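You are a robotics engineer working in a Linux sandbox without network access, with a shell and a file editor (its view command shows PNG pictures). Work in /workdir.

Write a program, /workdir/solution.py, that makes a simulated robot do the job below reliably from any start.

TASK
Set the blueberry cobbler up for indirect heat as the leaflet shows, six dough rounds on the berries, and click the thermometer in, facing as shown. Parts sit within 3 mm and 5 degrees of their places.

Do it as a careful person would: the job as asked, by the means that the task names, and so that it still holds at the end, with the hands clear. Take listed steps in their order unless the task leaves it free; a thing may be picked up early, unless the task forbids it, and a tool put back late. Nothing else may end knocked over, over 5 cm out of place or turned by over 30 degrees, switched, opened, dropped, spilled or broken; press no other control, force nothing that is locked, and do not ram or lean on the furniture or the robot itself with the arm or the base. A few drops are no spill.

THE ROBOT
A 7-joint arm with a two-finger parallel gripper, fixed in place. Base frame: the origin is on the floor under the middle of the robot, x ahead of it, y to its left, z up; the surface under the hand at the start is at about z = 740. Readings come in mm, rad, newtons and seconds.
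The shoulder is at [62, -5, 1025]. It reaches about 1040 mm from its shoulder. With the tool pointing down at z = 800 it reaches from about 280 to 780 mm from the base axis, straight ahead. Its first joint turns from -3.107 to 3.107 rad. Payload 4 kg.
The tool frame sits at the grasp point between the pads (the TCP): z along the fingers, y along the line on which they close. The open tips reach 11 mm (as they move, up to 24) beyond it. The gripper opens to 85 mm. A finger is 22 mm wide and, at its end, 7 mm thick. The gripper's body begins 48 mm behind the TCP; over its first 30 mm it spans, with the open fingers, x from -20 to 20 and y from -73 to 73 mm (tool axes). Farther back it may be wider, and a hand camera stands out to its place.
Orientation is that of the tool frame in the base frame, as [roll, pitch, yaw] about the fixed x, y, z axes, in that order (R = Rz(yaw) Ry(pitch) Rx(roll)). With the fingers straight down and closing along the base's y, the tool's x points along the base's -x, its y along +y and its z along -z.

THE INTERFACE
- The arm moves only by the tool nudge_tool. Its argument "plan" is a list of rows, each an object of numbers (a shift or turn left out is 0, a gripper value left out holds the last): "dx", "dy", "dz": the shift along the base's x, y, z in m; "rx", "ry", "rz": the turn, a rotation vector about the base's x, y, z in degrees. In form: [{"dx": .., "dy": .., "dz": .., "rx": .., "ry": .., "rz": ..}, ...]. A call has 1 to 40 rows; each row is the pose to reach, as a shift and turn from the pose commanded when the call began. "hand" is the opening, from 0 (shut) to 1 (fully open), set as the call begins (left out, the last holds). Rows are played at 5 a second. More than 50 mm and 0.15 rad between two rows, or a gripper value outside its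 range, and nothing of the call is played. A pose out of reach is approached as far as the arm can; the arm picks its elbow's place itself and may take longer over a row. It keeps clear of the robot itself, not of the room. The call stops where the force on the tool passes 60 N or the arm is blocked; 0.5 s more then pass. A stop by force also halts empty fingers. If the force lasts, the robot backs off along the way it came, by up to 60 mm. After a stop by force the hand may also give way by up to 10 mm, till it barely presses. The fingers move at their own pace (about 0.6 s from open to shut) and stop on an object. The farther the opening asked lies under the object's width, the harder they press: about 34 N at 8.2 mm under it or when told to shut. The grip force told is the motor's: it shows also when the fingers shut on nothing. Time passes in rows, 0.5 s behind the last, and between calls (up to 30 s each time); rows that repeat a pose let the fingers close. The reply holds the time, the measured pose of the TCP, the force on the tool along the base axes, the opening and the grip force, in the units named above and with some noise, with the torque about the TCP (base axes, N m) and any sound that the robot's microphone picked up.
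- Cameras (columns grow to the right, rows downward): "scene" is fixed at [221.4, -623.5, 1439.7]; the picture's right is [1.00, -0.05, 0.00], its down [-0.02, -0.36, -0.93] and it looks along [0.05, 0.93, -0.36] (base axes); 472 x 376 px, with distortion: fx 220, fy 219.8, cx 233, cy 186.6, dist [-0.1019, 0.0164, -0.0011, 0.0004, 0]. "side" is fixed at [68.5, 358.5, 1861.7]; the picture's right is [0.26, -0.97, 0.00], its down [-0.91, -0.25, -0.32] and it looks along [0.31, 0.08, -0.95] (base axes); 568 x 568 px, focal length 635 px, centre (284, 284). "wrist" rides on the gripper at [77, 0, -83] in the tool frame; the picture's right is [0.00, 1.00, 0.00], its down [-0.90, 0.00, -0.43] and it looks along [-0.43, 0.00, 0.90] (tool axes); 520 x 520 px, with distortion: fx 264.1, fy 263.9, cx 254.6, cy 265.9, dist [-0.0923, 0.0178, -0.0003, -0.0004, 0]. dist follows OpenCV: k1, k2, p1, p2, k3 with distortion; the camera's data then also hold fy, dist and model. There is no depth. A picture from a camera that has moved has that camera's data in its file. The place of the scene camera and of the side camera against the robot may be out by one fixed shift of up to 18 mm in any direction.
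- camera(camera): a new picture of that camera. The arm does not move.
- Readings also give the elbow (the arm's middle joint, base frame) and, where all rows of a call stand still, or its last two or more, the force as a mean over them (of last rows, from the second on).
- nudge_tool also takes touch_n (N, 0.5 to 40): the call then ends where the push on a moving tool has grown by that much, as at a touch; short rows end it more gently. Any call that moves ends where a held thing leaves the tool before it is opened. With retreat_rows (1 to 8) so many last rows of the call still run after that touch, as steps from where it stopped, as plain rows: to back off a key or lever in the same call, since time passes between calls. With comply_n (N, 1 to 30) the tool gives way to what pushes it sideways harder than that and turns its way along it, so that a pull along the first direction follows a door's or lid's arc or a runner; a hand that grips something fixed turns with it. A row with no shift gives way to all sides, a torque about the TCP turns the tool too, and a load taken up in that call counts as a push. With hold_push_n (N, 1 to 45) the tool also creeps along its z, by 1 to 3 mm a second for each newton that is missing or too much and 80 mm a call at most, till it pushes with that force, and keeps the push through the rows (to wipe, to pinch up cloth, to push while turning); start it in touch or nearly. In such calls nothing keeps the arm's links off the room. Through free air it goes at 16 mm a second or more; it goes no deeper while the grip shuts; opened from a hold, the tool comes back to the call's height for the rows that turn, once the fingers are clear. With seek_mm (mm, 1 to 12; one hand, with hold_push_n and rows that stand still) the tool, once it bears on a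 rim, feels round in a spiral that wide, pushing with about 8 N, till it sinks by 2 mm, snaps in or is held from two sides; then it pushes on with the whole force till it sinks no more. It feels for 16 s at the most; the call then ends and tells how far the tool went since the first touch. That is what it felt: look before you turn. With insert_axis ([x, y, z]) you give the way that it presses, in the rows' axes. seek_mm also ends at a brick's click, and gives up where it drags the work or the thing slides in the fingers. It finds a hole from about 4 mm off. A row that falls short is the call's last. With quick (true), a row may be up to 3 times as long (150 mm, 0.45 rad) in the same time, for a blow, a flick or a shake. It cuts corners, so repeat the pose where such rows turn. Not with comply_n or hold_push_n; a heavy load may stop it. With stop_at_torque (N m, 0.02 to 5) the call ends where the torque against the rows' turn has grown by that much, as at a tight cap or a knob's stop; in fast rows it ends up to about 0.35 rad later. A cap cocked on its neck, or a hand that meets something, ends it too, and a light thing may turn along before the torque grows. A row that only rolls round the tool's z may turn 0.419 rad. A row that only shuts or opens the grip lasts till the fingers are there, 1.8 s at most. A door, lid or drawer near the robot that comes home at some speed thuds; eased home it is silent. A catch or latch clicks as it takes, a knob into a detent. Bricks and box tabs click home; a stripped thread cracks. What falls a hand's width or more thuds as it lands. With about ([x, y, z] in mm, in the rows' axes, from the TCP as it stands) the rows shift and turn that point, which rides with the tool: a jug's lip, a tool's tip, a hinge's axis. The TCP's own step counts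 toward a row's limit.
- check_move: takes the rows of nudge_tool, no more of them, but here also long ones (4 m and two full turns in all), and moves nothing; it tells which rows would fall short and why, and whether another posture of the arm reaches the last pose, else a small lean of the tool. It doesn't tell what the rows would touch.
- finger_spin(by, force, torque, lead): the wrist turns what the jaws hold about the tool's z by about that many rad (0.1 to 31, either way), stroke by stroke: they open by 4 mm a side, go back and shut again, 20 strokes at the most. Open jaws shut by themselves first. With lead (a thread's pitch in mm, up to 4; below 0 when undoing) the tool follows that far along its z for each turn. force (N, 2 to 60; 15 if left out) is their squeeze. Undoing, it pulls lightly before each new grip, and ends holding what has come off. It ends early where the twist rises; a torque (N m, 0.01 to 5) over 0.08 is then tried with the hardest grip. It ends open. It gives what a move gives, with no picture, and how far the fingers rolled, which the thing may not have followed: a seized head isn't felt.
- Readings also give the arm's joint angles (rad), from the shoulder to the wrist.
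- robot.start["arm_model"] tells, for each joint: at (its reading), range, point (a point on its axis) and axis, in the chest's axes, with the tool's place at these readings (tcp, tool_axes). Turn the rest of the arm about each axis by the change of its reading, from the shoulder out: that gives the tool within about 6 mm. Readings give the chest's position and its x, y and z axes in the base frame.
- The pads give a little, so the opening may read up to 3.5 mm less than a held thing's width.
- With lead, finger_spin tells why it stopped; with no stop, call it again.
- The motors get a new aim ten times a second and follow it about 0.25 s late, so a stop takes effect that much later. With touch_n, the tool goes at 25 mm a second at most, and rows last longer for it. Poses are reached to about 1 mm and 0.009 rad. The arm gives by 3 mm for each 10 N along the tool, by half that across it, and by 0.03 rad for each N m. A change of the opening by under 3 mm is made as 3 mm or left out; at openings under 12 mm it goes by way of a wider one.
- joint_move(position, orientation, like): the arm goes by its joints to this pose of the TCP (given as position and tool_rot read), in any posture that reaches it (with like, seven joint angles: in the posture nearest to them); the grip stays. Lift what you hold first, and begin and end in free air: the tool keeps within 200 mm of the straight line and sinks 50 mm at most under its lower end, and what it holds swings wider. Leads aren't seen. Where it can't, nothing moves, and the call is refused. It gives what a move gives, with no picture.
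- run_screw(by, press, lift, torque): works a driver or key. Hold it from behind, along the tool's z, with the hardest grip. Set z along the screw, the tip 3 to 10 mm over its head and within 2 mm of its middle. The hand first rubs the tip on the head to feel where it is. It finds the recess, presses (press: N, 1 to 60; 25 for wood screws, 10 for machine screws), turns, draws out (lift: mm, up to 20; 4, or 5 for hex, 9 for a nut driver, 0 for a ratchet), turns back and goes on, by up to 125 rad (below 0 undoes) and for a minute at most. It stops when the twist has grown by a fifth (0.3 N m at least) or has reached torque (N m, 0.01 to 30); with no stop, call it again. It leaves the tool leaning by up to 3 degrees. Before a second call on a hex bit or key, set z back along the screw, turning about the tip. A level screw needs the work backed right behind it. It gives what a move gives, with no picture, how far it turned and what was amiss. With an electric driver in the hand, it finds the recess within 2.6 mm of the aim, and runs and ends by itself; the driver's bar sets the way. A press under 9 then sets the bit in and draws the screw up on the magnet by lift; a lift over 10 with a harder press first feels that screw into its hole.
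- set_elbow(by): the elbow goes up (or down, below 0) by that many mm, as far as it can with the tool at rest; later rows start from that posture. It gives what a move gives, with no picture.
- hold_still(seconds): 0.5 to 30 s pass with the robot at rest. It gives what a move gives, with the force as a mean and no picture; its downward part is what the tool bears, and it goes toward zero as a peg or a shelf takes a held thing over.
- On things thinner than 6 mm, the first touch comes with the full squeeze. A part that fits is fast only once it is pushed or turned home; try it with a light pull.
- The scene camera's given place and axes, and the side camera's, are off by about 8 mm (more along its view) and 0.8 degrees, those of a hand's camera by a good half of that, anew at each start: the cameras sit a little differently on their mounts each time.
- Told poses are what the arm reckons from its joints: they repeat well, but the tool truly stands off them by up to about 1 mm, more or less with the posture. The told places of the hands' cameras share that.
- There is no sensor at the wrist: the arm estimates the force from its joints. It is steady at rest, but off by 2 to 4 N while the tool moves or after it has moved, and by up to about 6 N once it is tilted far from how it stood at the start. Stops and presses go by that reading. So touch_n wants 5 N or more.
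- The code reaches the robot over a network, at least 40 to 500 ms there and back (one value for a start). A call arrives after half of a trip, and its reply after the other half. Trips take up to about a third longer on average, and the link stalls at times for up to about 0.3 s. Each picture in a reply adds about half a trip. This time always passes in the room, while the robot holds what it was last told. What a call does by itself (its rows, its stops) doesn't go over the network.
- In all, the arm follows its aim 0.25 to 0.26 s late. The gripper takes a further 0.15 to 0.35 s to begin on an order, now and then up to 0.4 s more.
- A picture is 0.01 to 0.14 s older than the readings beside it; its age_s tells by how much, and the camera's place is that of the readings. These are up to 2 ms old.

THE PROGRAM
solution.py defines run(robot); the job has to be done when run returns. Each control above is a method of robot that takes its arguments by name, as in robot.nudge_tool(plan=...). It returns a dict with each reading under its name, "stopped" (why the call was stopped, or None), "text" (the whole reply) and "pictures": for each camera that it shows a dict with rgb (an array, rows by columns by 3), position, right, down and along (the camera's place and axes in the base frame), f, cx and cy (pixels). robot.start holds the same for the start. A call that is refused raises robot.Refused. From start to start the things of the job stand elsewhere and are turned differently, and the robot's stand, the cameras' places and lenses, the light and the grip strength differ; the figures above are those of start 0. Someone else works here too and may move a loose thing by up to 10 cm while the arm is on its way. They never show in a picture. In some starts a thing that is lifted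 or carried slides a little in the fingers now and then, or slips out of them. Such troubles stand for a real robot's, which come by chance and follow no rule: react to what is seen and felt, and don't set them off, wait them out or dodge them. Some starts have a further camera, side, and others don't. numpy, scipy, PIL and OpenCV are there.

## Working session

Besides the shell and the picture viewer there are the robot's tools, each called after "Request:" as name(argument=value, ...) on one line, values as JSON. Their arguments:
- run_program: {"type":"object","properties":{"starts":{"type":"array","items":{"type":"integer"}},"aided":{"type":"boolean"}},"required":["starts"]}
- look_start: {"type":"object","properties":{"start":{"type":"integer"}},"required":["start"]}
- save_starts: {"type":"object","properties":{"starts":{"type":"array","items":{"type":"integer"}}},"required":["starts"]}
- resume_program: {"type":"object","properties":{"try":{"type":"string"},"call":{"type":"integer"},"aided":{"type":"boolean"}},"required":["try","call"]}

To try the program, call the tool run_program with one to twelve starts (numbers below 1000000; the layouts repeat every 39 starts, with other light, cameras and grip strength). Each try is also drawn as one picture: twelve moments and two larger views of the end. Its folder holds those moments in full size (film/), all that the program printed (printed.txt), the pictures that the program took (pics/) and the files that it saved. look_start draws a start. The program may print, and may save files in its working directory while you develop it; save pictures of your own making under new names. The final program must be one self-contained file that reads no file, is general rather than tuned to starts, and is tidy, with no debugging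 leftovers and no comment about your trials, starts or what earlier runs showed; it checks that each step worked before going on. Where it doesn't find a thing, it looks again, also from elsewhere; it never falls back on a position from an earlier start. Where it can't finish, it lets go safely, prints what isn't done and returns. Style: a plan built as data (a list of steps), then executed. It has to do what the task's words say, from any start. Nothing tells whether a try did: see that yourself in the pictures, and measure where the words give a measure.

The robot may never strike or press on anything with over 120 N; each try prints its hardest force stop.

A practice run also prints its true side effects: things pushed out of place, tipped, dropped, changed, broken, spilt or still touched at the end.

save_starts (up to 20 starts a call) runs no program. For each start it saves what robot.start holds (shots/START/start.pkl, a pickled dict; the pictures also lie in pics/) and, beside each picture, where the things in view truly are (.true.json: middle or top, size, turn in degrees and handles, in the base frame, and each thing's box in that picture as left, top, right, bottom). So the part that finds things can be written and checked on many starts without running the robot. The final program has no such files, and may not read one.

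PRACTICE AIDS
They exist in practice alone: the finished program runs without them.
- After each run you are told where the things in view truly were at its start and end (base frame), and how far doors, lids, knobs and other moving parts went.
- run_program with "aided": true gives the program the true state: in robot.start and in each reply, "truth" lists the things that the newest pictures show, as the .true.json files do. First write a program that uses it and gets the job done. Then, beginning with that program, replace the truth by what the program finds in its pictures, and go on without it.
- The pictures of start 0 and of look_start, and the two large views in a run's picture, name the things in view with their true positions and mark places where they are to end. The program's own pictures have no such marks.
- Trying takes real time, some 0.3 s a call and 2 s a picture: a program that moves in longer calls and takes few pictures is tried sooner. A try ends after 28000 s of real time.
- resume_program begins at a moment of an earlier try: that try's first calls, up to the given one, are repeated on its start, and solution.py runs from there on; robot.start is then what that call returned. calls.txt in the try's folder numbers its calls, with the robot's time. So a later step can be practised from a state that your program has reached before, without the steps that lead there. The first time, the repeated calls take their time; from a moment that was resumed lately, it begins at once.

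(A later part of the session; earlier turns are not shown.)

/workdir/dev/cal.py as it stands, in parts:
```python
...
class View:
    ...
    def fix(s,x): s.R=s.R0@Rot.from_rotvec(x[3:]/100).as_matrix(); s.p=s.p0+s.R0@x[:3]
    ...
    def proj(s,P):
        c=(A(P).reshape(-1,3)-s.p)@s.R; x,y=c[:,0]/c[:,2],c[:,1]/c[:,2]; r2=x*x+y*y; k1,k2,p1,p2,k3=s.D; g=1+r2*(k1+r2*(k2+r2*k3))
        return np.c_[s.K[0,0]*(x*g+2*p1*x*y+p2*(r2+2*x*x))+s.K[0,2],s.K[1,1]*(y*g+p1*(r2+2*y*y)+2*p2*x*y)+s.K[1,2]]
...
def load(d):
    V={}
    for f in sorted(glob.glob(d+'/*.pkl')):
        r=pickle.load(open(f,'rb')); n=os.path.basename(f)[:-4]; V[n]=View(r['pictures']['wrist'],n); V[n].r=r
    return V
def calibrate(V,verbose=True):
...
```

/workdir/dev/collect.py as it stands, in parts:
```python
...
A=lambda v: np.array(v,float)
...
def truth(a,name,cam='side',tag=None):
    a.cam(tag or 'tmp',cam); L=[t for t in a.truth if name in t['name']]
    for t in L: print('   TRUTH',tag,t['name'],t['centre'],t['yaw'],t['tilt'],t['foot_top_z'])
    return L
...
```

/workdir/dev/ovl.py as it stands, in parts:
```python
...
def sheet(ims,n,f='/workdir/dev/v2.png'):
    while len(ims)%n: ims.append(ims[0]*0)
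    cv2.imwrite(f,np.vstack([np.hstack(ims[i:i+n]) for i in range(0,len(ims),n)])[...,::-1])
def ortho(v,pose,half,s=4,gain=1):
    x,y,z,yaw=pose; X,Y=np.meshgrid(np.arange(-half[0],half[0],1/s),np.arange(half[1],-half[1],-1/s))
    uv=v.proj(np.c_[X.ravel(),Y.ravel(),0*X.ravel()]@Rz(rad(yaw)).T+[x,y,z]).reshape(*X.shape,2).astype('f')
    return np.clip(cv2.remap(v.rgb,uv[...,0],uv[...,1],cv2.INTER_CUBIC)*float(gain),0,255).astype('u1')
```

```bash
cd /workdir
cat > dev/t5.py <<'E'
import sys; sys.path.insert(0,'dev')
from ovl import *
import time
X={}; ims=[]
for f in sorted(glob.glob('runs/01[45]_*/data.pkl')):
    d=pickle.load(open(f,'rb')); V={k:View(v['pic'],k) for k,v in d.items()}
    t=time.time(); print(f); x=calibrate([v for k,v in V.items() if k[0] in 'g']); x=calibrate([v for k,v in V.items() if k[0] in 'gz' or k in('s0','s1','s2','start')]); t=time.time()-t; X[f]=x
    v=V['g2']; v.fix(x); a=d['g2']['arm']; R=Rot.from_euler('xyz',a['tool_rot']).as_matrix(); p=A(a['position'])
    print('   cam in tool',(R.T@(v.p0-p)).round(2),'fingers',[ (v.proj(p+R@A([11,s*42.5,11]))[0]).round(1) for s in (-1,1)],round(t,1),a['opening'])
    Y,Xx=np.meshgrid(np.arange(-60,60,.2),np.arange(25,-25,-.2)); P=np.c_[Xx.ravel(),Y.ravel(),0*Y.ravel()+11]@R.T+p
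    uv=v.proj(P).reshape(*Y.shape,2).astype('f'); im=cv2.remap(v.rgb,uv[...,0],uv[...,1],cv2.INTER_CUBIC); im=(255*(im/255)**.6).astype('u1')
    im[70,::4]=im[180,::4]=255,0,0; im[::4,87]=im[::4,512]=255,0,0; ims.append(im)
pickle.dump(X,open('dev/cal.pkl','wb')); sheet(ims,3)
E
python3 dev/t5.py
```

```text
runs/014_start0/data.pkl
1530 matches, inl 1340 med 0.166 x [ 0.11 -3.46 -3.16  0.   -0.42 -0.94] sd [0.17 0.31 1.07 0.05 0.05 0.13]
2530 matches, inl 2123 med 0.193 x [-0.16 -3.85 -0.64  0.07 -0.49 -0.4 ] sd [0.1  0.19 0.45 0.03 0.02 0.03]
   cam in tool [ 7.697e+01 -3.000e-02 -8.290e+01] fingers [array([159. , 317.9]), array([353.1, 318.7])] 1.8 85.3
runs/014_start3/data.pkl
960 matches, inl 803 med 0.199 x [-0.54  0.79  1.48 -0.59 -0.25 -2.17] sd [0.25 0.56 1.8  0.07 0.07 0.16]
1602 matches, inl 1329 med 0.26 x [-0.13 -0.99  8.86 -0.48 -0.7  -0.98] sd [0.14 0.19 0.39 0.04 0.03 0.05]
   cam in tool [ 76.7    0.26 -82.93] fingers [array([150. , 312.6]), array([361.4, 314.9])] 1.5 85.3
runs/015_start40/data.pkl
1038 matches, inl 894 med 0.15 x [ 3.45 -1.09 -4.02  0.49 -0.44  0.44] sd [0.2  0.49 1.56 0.05 0.06 0.13]
4180 matches, inl 3565 med 0.173 x [ 3.49 -1.01 -3.98  0.52 -0.29 -0.17] sd [0.08 0.14 0.2  0.03 0.02 0.02]
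   cam in tool [ 77.16  -0.53 -83.01] fingers [array([154.9, 311.9]), array([343.5, 312.7])] 1.9 85.1
runs/015_start41/data.pkl
788 matches, inl 648 med 0.142 x [ 1.86 -4.11  4.6   0.05  0.11  0.02] sd [0.22 0.49 1.73 0.06 0.06 0.14]
3317 matches, inl 2671 med 0.175 x [ 1.94 -3.8   3.9   0.07  0.1  -0.  ] sd [0.09 0.12 0.2  0.02 0.02 0.02]
   cam in tool [ 76.95  -0.75 -82.68] fingers [array([150. , 320.7]), array([352.3, 320.8])] 1.7 85.0
runs/015_start43/data.pkl
822 matches, inl 725 med 0.137 x [-2.85  0.87 -7.99 -0.22 -0.38  0.64] sd [0.27 0.6  2.16 0.06 0.07 0.16]
3713 matches, inl 2930 med 0.199 x [-2.68 -0.4  -5.04 -0.35 -0.1  -0.43] sd [0.09 0.13 0.22 0.02 0.02 0.02]
   cam in tool [ 76.59  -0.58 -83.14] fingers [array([168.1, 306.7]), array([355.2, 307.4])] 1.7 85.1
runs/015_start44/data.pkl
906 matches, inl 760 med 0.225 x [ 1.2   1.07  1.7   0.08 -1.17  1.74] sd [0.21 0.53 1.72 0.06 0.06 0.13]
3476 matches, inl 2900 med 0.27 x [ 0.23  0.1   3.1  -0.09 -0.36 -0.25] sd [0.09 0.13 0.21 0.03 0.02 0.02]
   cam in tool [ 77.08   0.25 -83.22] fingers [array([154. , 310.6]), array([354.2, 311.2])] 1.9 85.1
runs/015_start45/data.pkl
942 matches, inl 787 med 0.188 x [-2.5  -1.6   9.67  0.25 -0.69  1.1 ] sd [0.26 0.55 1.91 0.06 0.07 0.13]
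2676 matches, inl 2096 med 0.27 x [-3.11 -1.59  8.75  0.15 -0.26  0.15] sd [0.12 0.16 0.26 0.03 0.03 0.03]
   cam in tool [ 7.670e+01  8.000e-02 -8.318e+01] fingers [array([157.2, 317.2]), array([368. , 316.8])] 2.2 85.0
runs/015_start47/data.pkl
1495 matches, inl 1260 med 0.169 x [ 0.58 -3.27  5.48 -0.36 -0.3  -0.74] sd [0.16 0.35 1.06 0.05 0.05 0.11]
5394 matches, inl 4425 med 0.192 x [ 0.6  -2.98  5.23 -0.31 -0.51  0.  ] sd [0.07 0.1  0.18 0.02 0.01 0.02]
   cam in tool [ 76.63   0.13 -83.27] fingers [array([151.8, 316.7]), array([355.7, 316.9])] 2.1 85.2
runs/015_start48/data.pkl
958 matches, inl 783 med 0.181 x [  1.22   3.28 -10.86   0.18   0.05  -0.79] sd [0.15 0.54 1.86 0.06 0.05 0.12]
3051 matches, inl 2386 med 0.274 x [ 1.52  1.41 -1.93  0.37 -0.14 -0.39] sd [0.09 0.16 0.26 0.03 0.02 0.02]
   cam in tool [ 76.56  -1.08 -82.75] fingers [array([157. , 306.3]), array([349.9, 306.5])] 2.1 85.1
runs/015_start49/data.pkl
849 matches, inl 695 med 0.276 x [ 0.3  -4.06 -3.62 -0.91  1.04 -1.9 ] sd [0.22 0.56 1.88 0.07 0.06 0.18]
3763 matches, inl 3041 med 0.338 x [-0.53  0.06 -9.3  -0.24  0.52  0.69] sd [0.1  0.15 0.23 0.03 0.02 0.02]
   cam in tool [ 77.31   0.28 -83.23] fingers [array([163.6, 306.8]), array([343.9, 305.5])] 1.8 85.2
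runs/015_start50/data.pkl
1126 matches, inl 958 med 0.144 x [-0.77  1.8   7.22 -0.11  0.61  0.29] sd [0.19 0.39 1.27 0.05 0.06 0.12]
3178 matches, inl 2607 med 0.179 x [-0.82  3.29  1.6  -0.15  0.72 -0.06] sd [0.09 0.14 0.25 0.03 0.02 0.02]
   cam in tool [ 77.16  -0.18 -83.34] fingers [array([155.5, 302.3]), array([352.9, 302. ])] 2.3 85.2
runs/015_start52/data.pkl
1040 matches, inl 873 med 0.179 x [-1.26 -3.09 -4.77  0.22  0.06  0.21] sd [0.23 0.4  1.31 0.06 0.07 0.15]
3568 matches, inl 2838 med 0.236 x [-2.4  -1.71 -8.41  0.36  0.04  1.35] sd [0.09 0.13 0.22 0.03 0.02 0.02]
   cam in tool [ 77.06   0.38 -83.08] fingers [array([168.1, 312.3]), array([350. , 309.9])] 2.4 85.1
```

View /workdir/dev/v2.png

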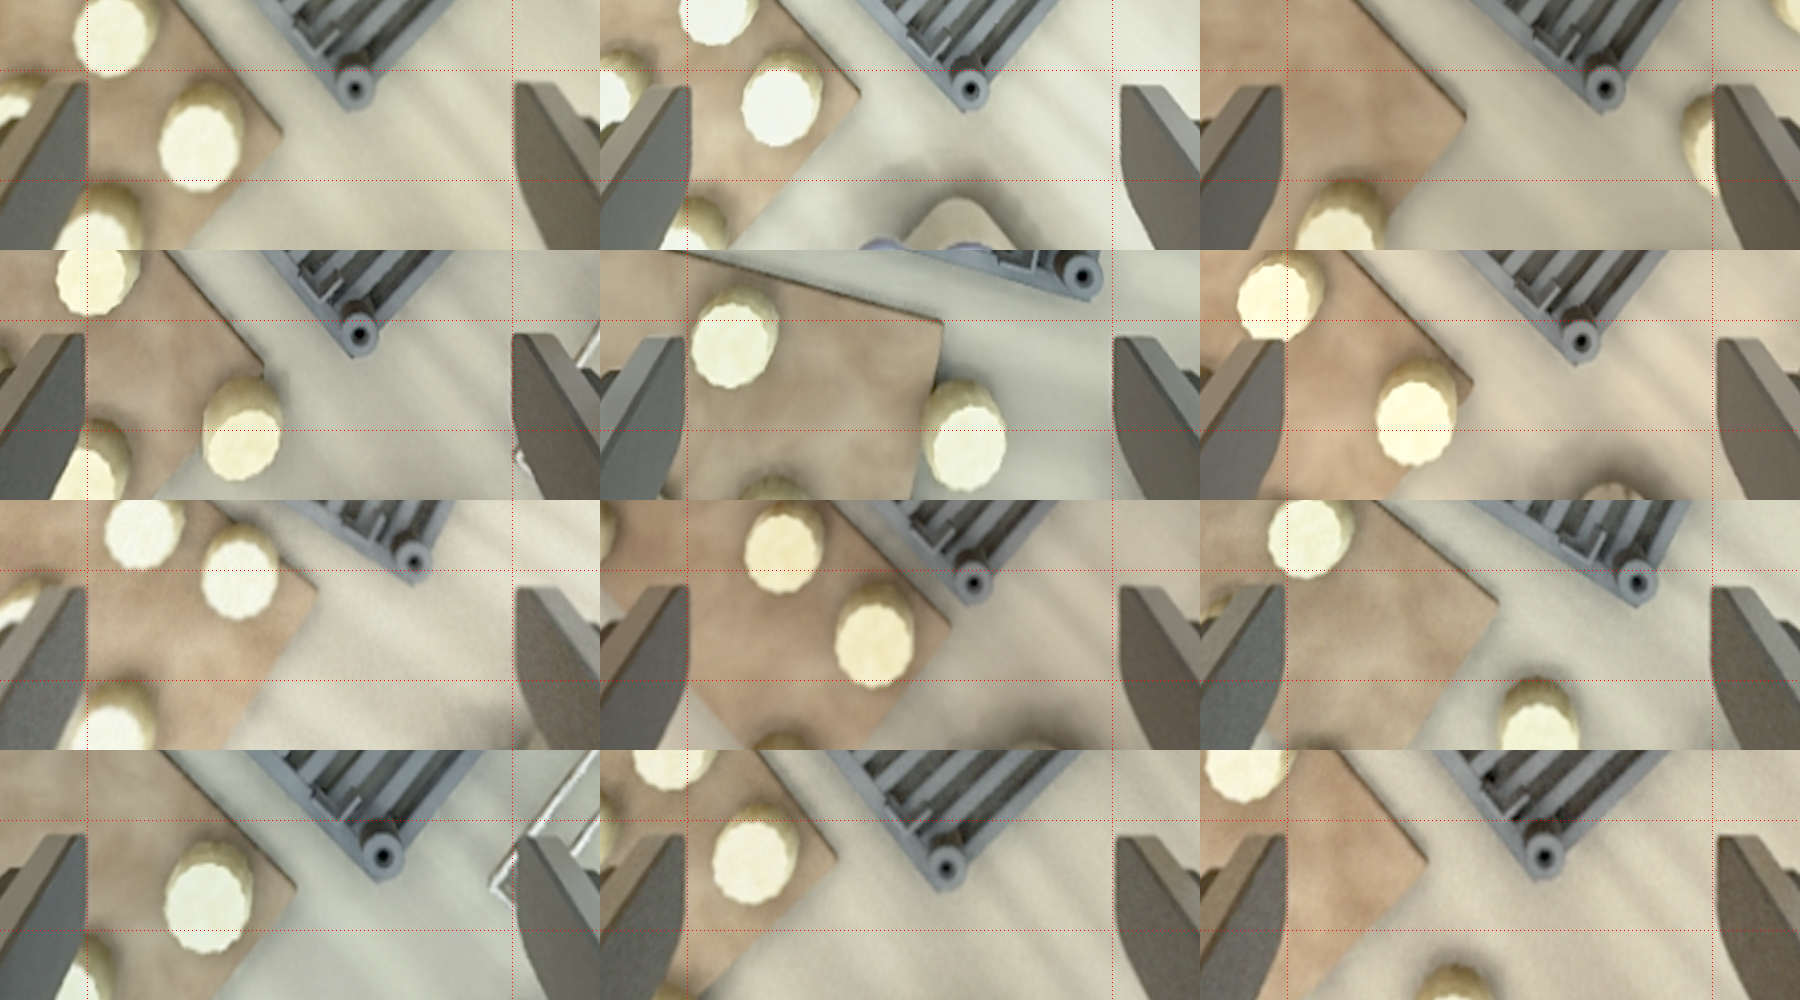

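```bash
cd /workdir; cat > dev/t6.py <<'E'
import sys; sys.path.insert(0,'dev')
from ovl import *
X=pickle.load(open('dev/cal.pkl','rb')); ims=[]
for f in ('runs/015_start41/data.pkl','runs/015_start47/data.pkl'):
    d=pickle.load(open(f,'rb')); V={k:View(v['pic'],k) for k,v in d.items()}
    for v in V.values(): v.fix(X[f])
    for k,n,z,g in (('g2','baking',18,2),('shield','shield',20,1),('trivet','trivet',28,1),('dish','dish',50,1.2)):
        if k=='g2' and '47' in f: z=26
        t=[t for t in d[k]['truth'] if n in t['name']][0]; im=ortho(V[k],(*t['centre'][:2],740+z,t['yaw']),(155,105),3,g)
        for x in range(15,930,150): im[::6,x]=255,0,0
        for y in range(15,630,150): im[y,::6]=255,0,0
        ims.append(im)
sheet([ims[0],ims[1],ims[2],ims[3],ims[4],ims[5]],2)
E
python3 dev/t6.py
```

```text
(no output)
```

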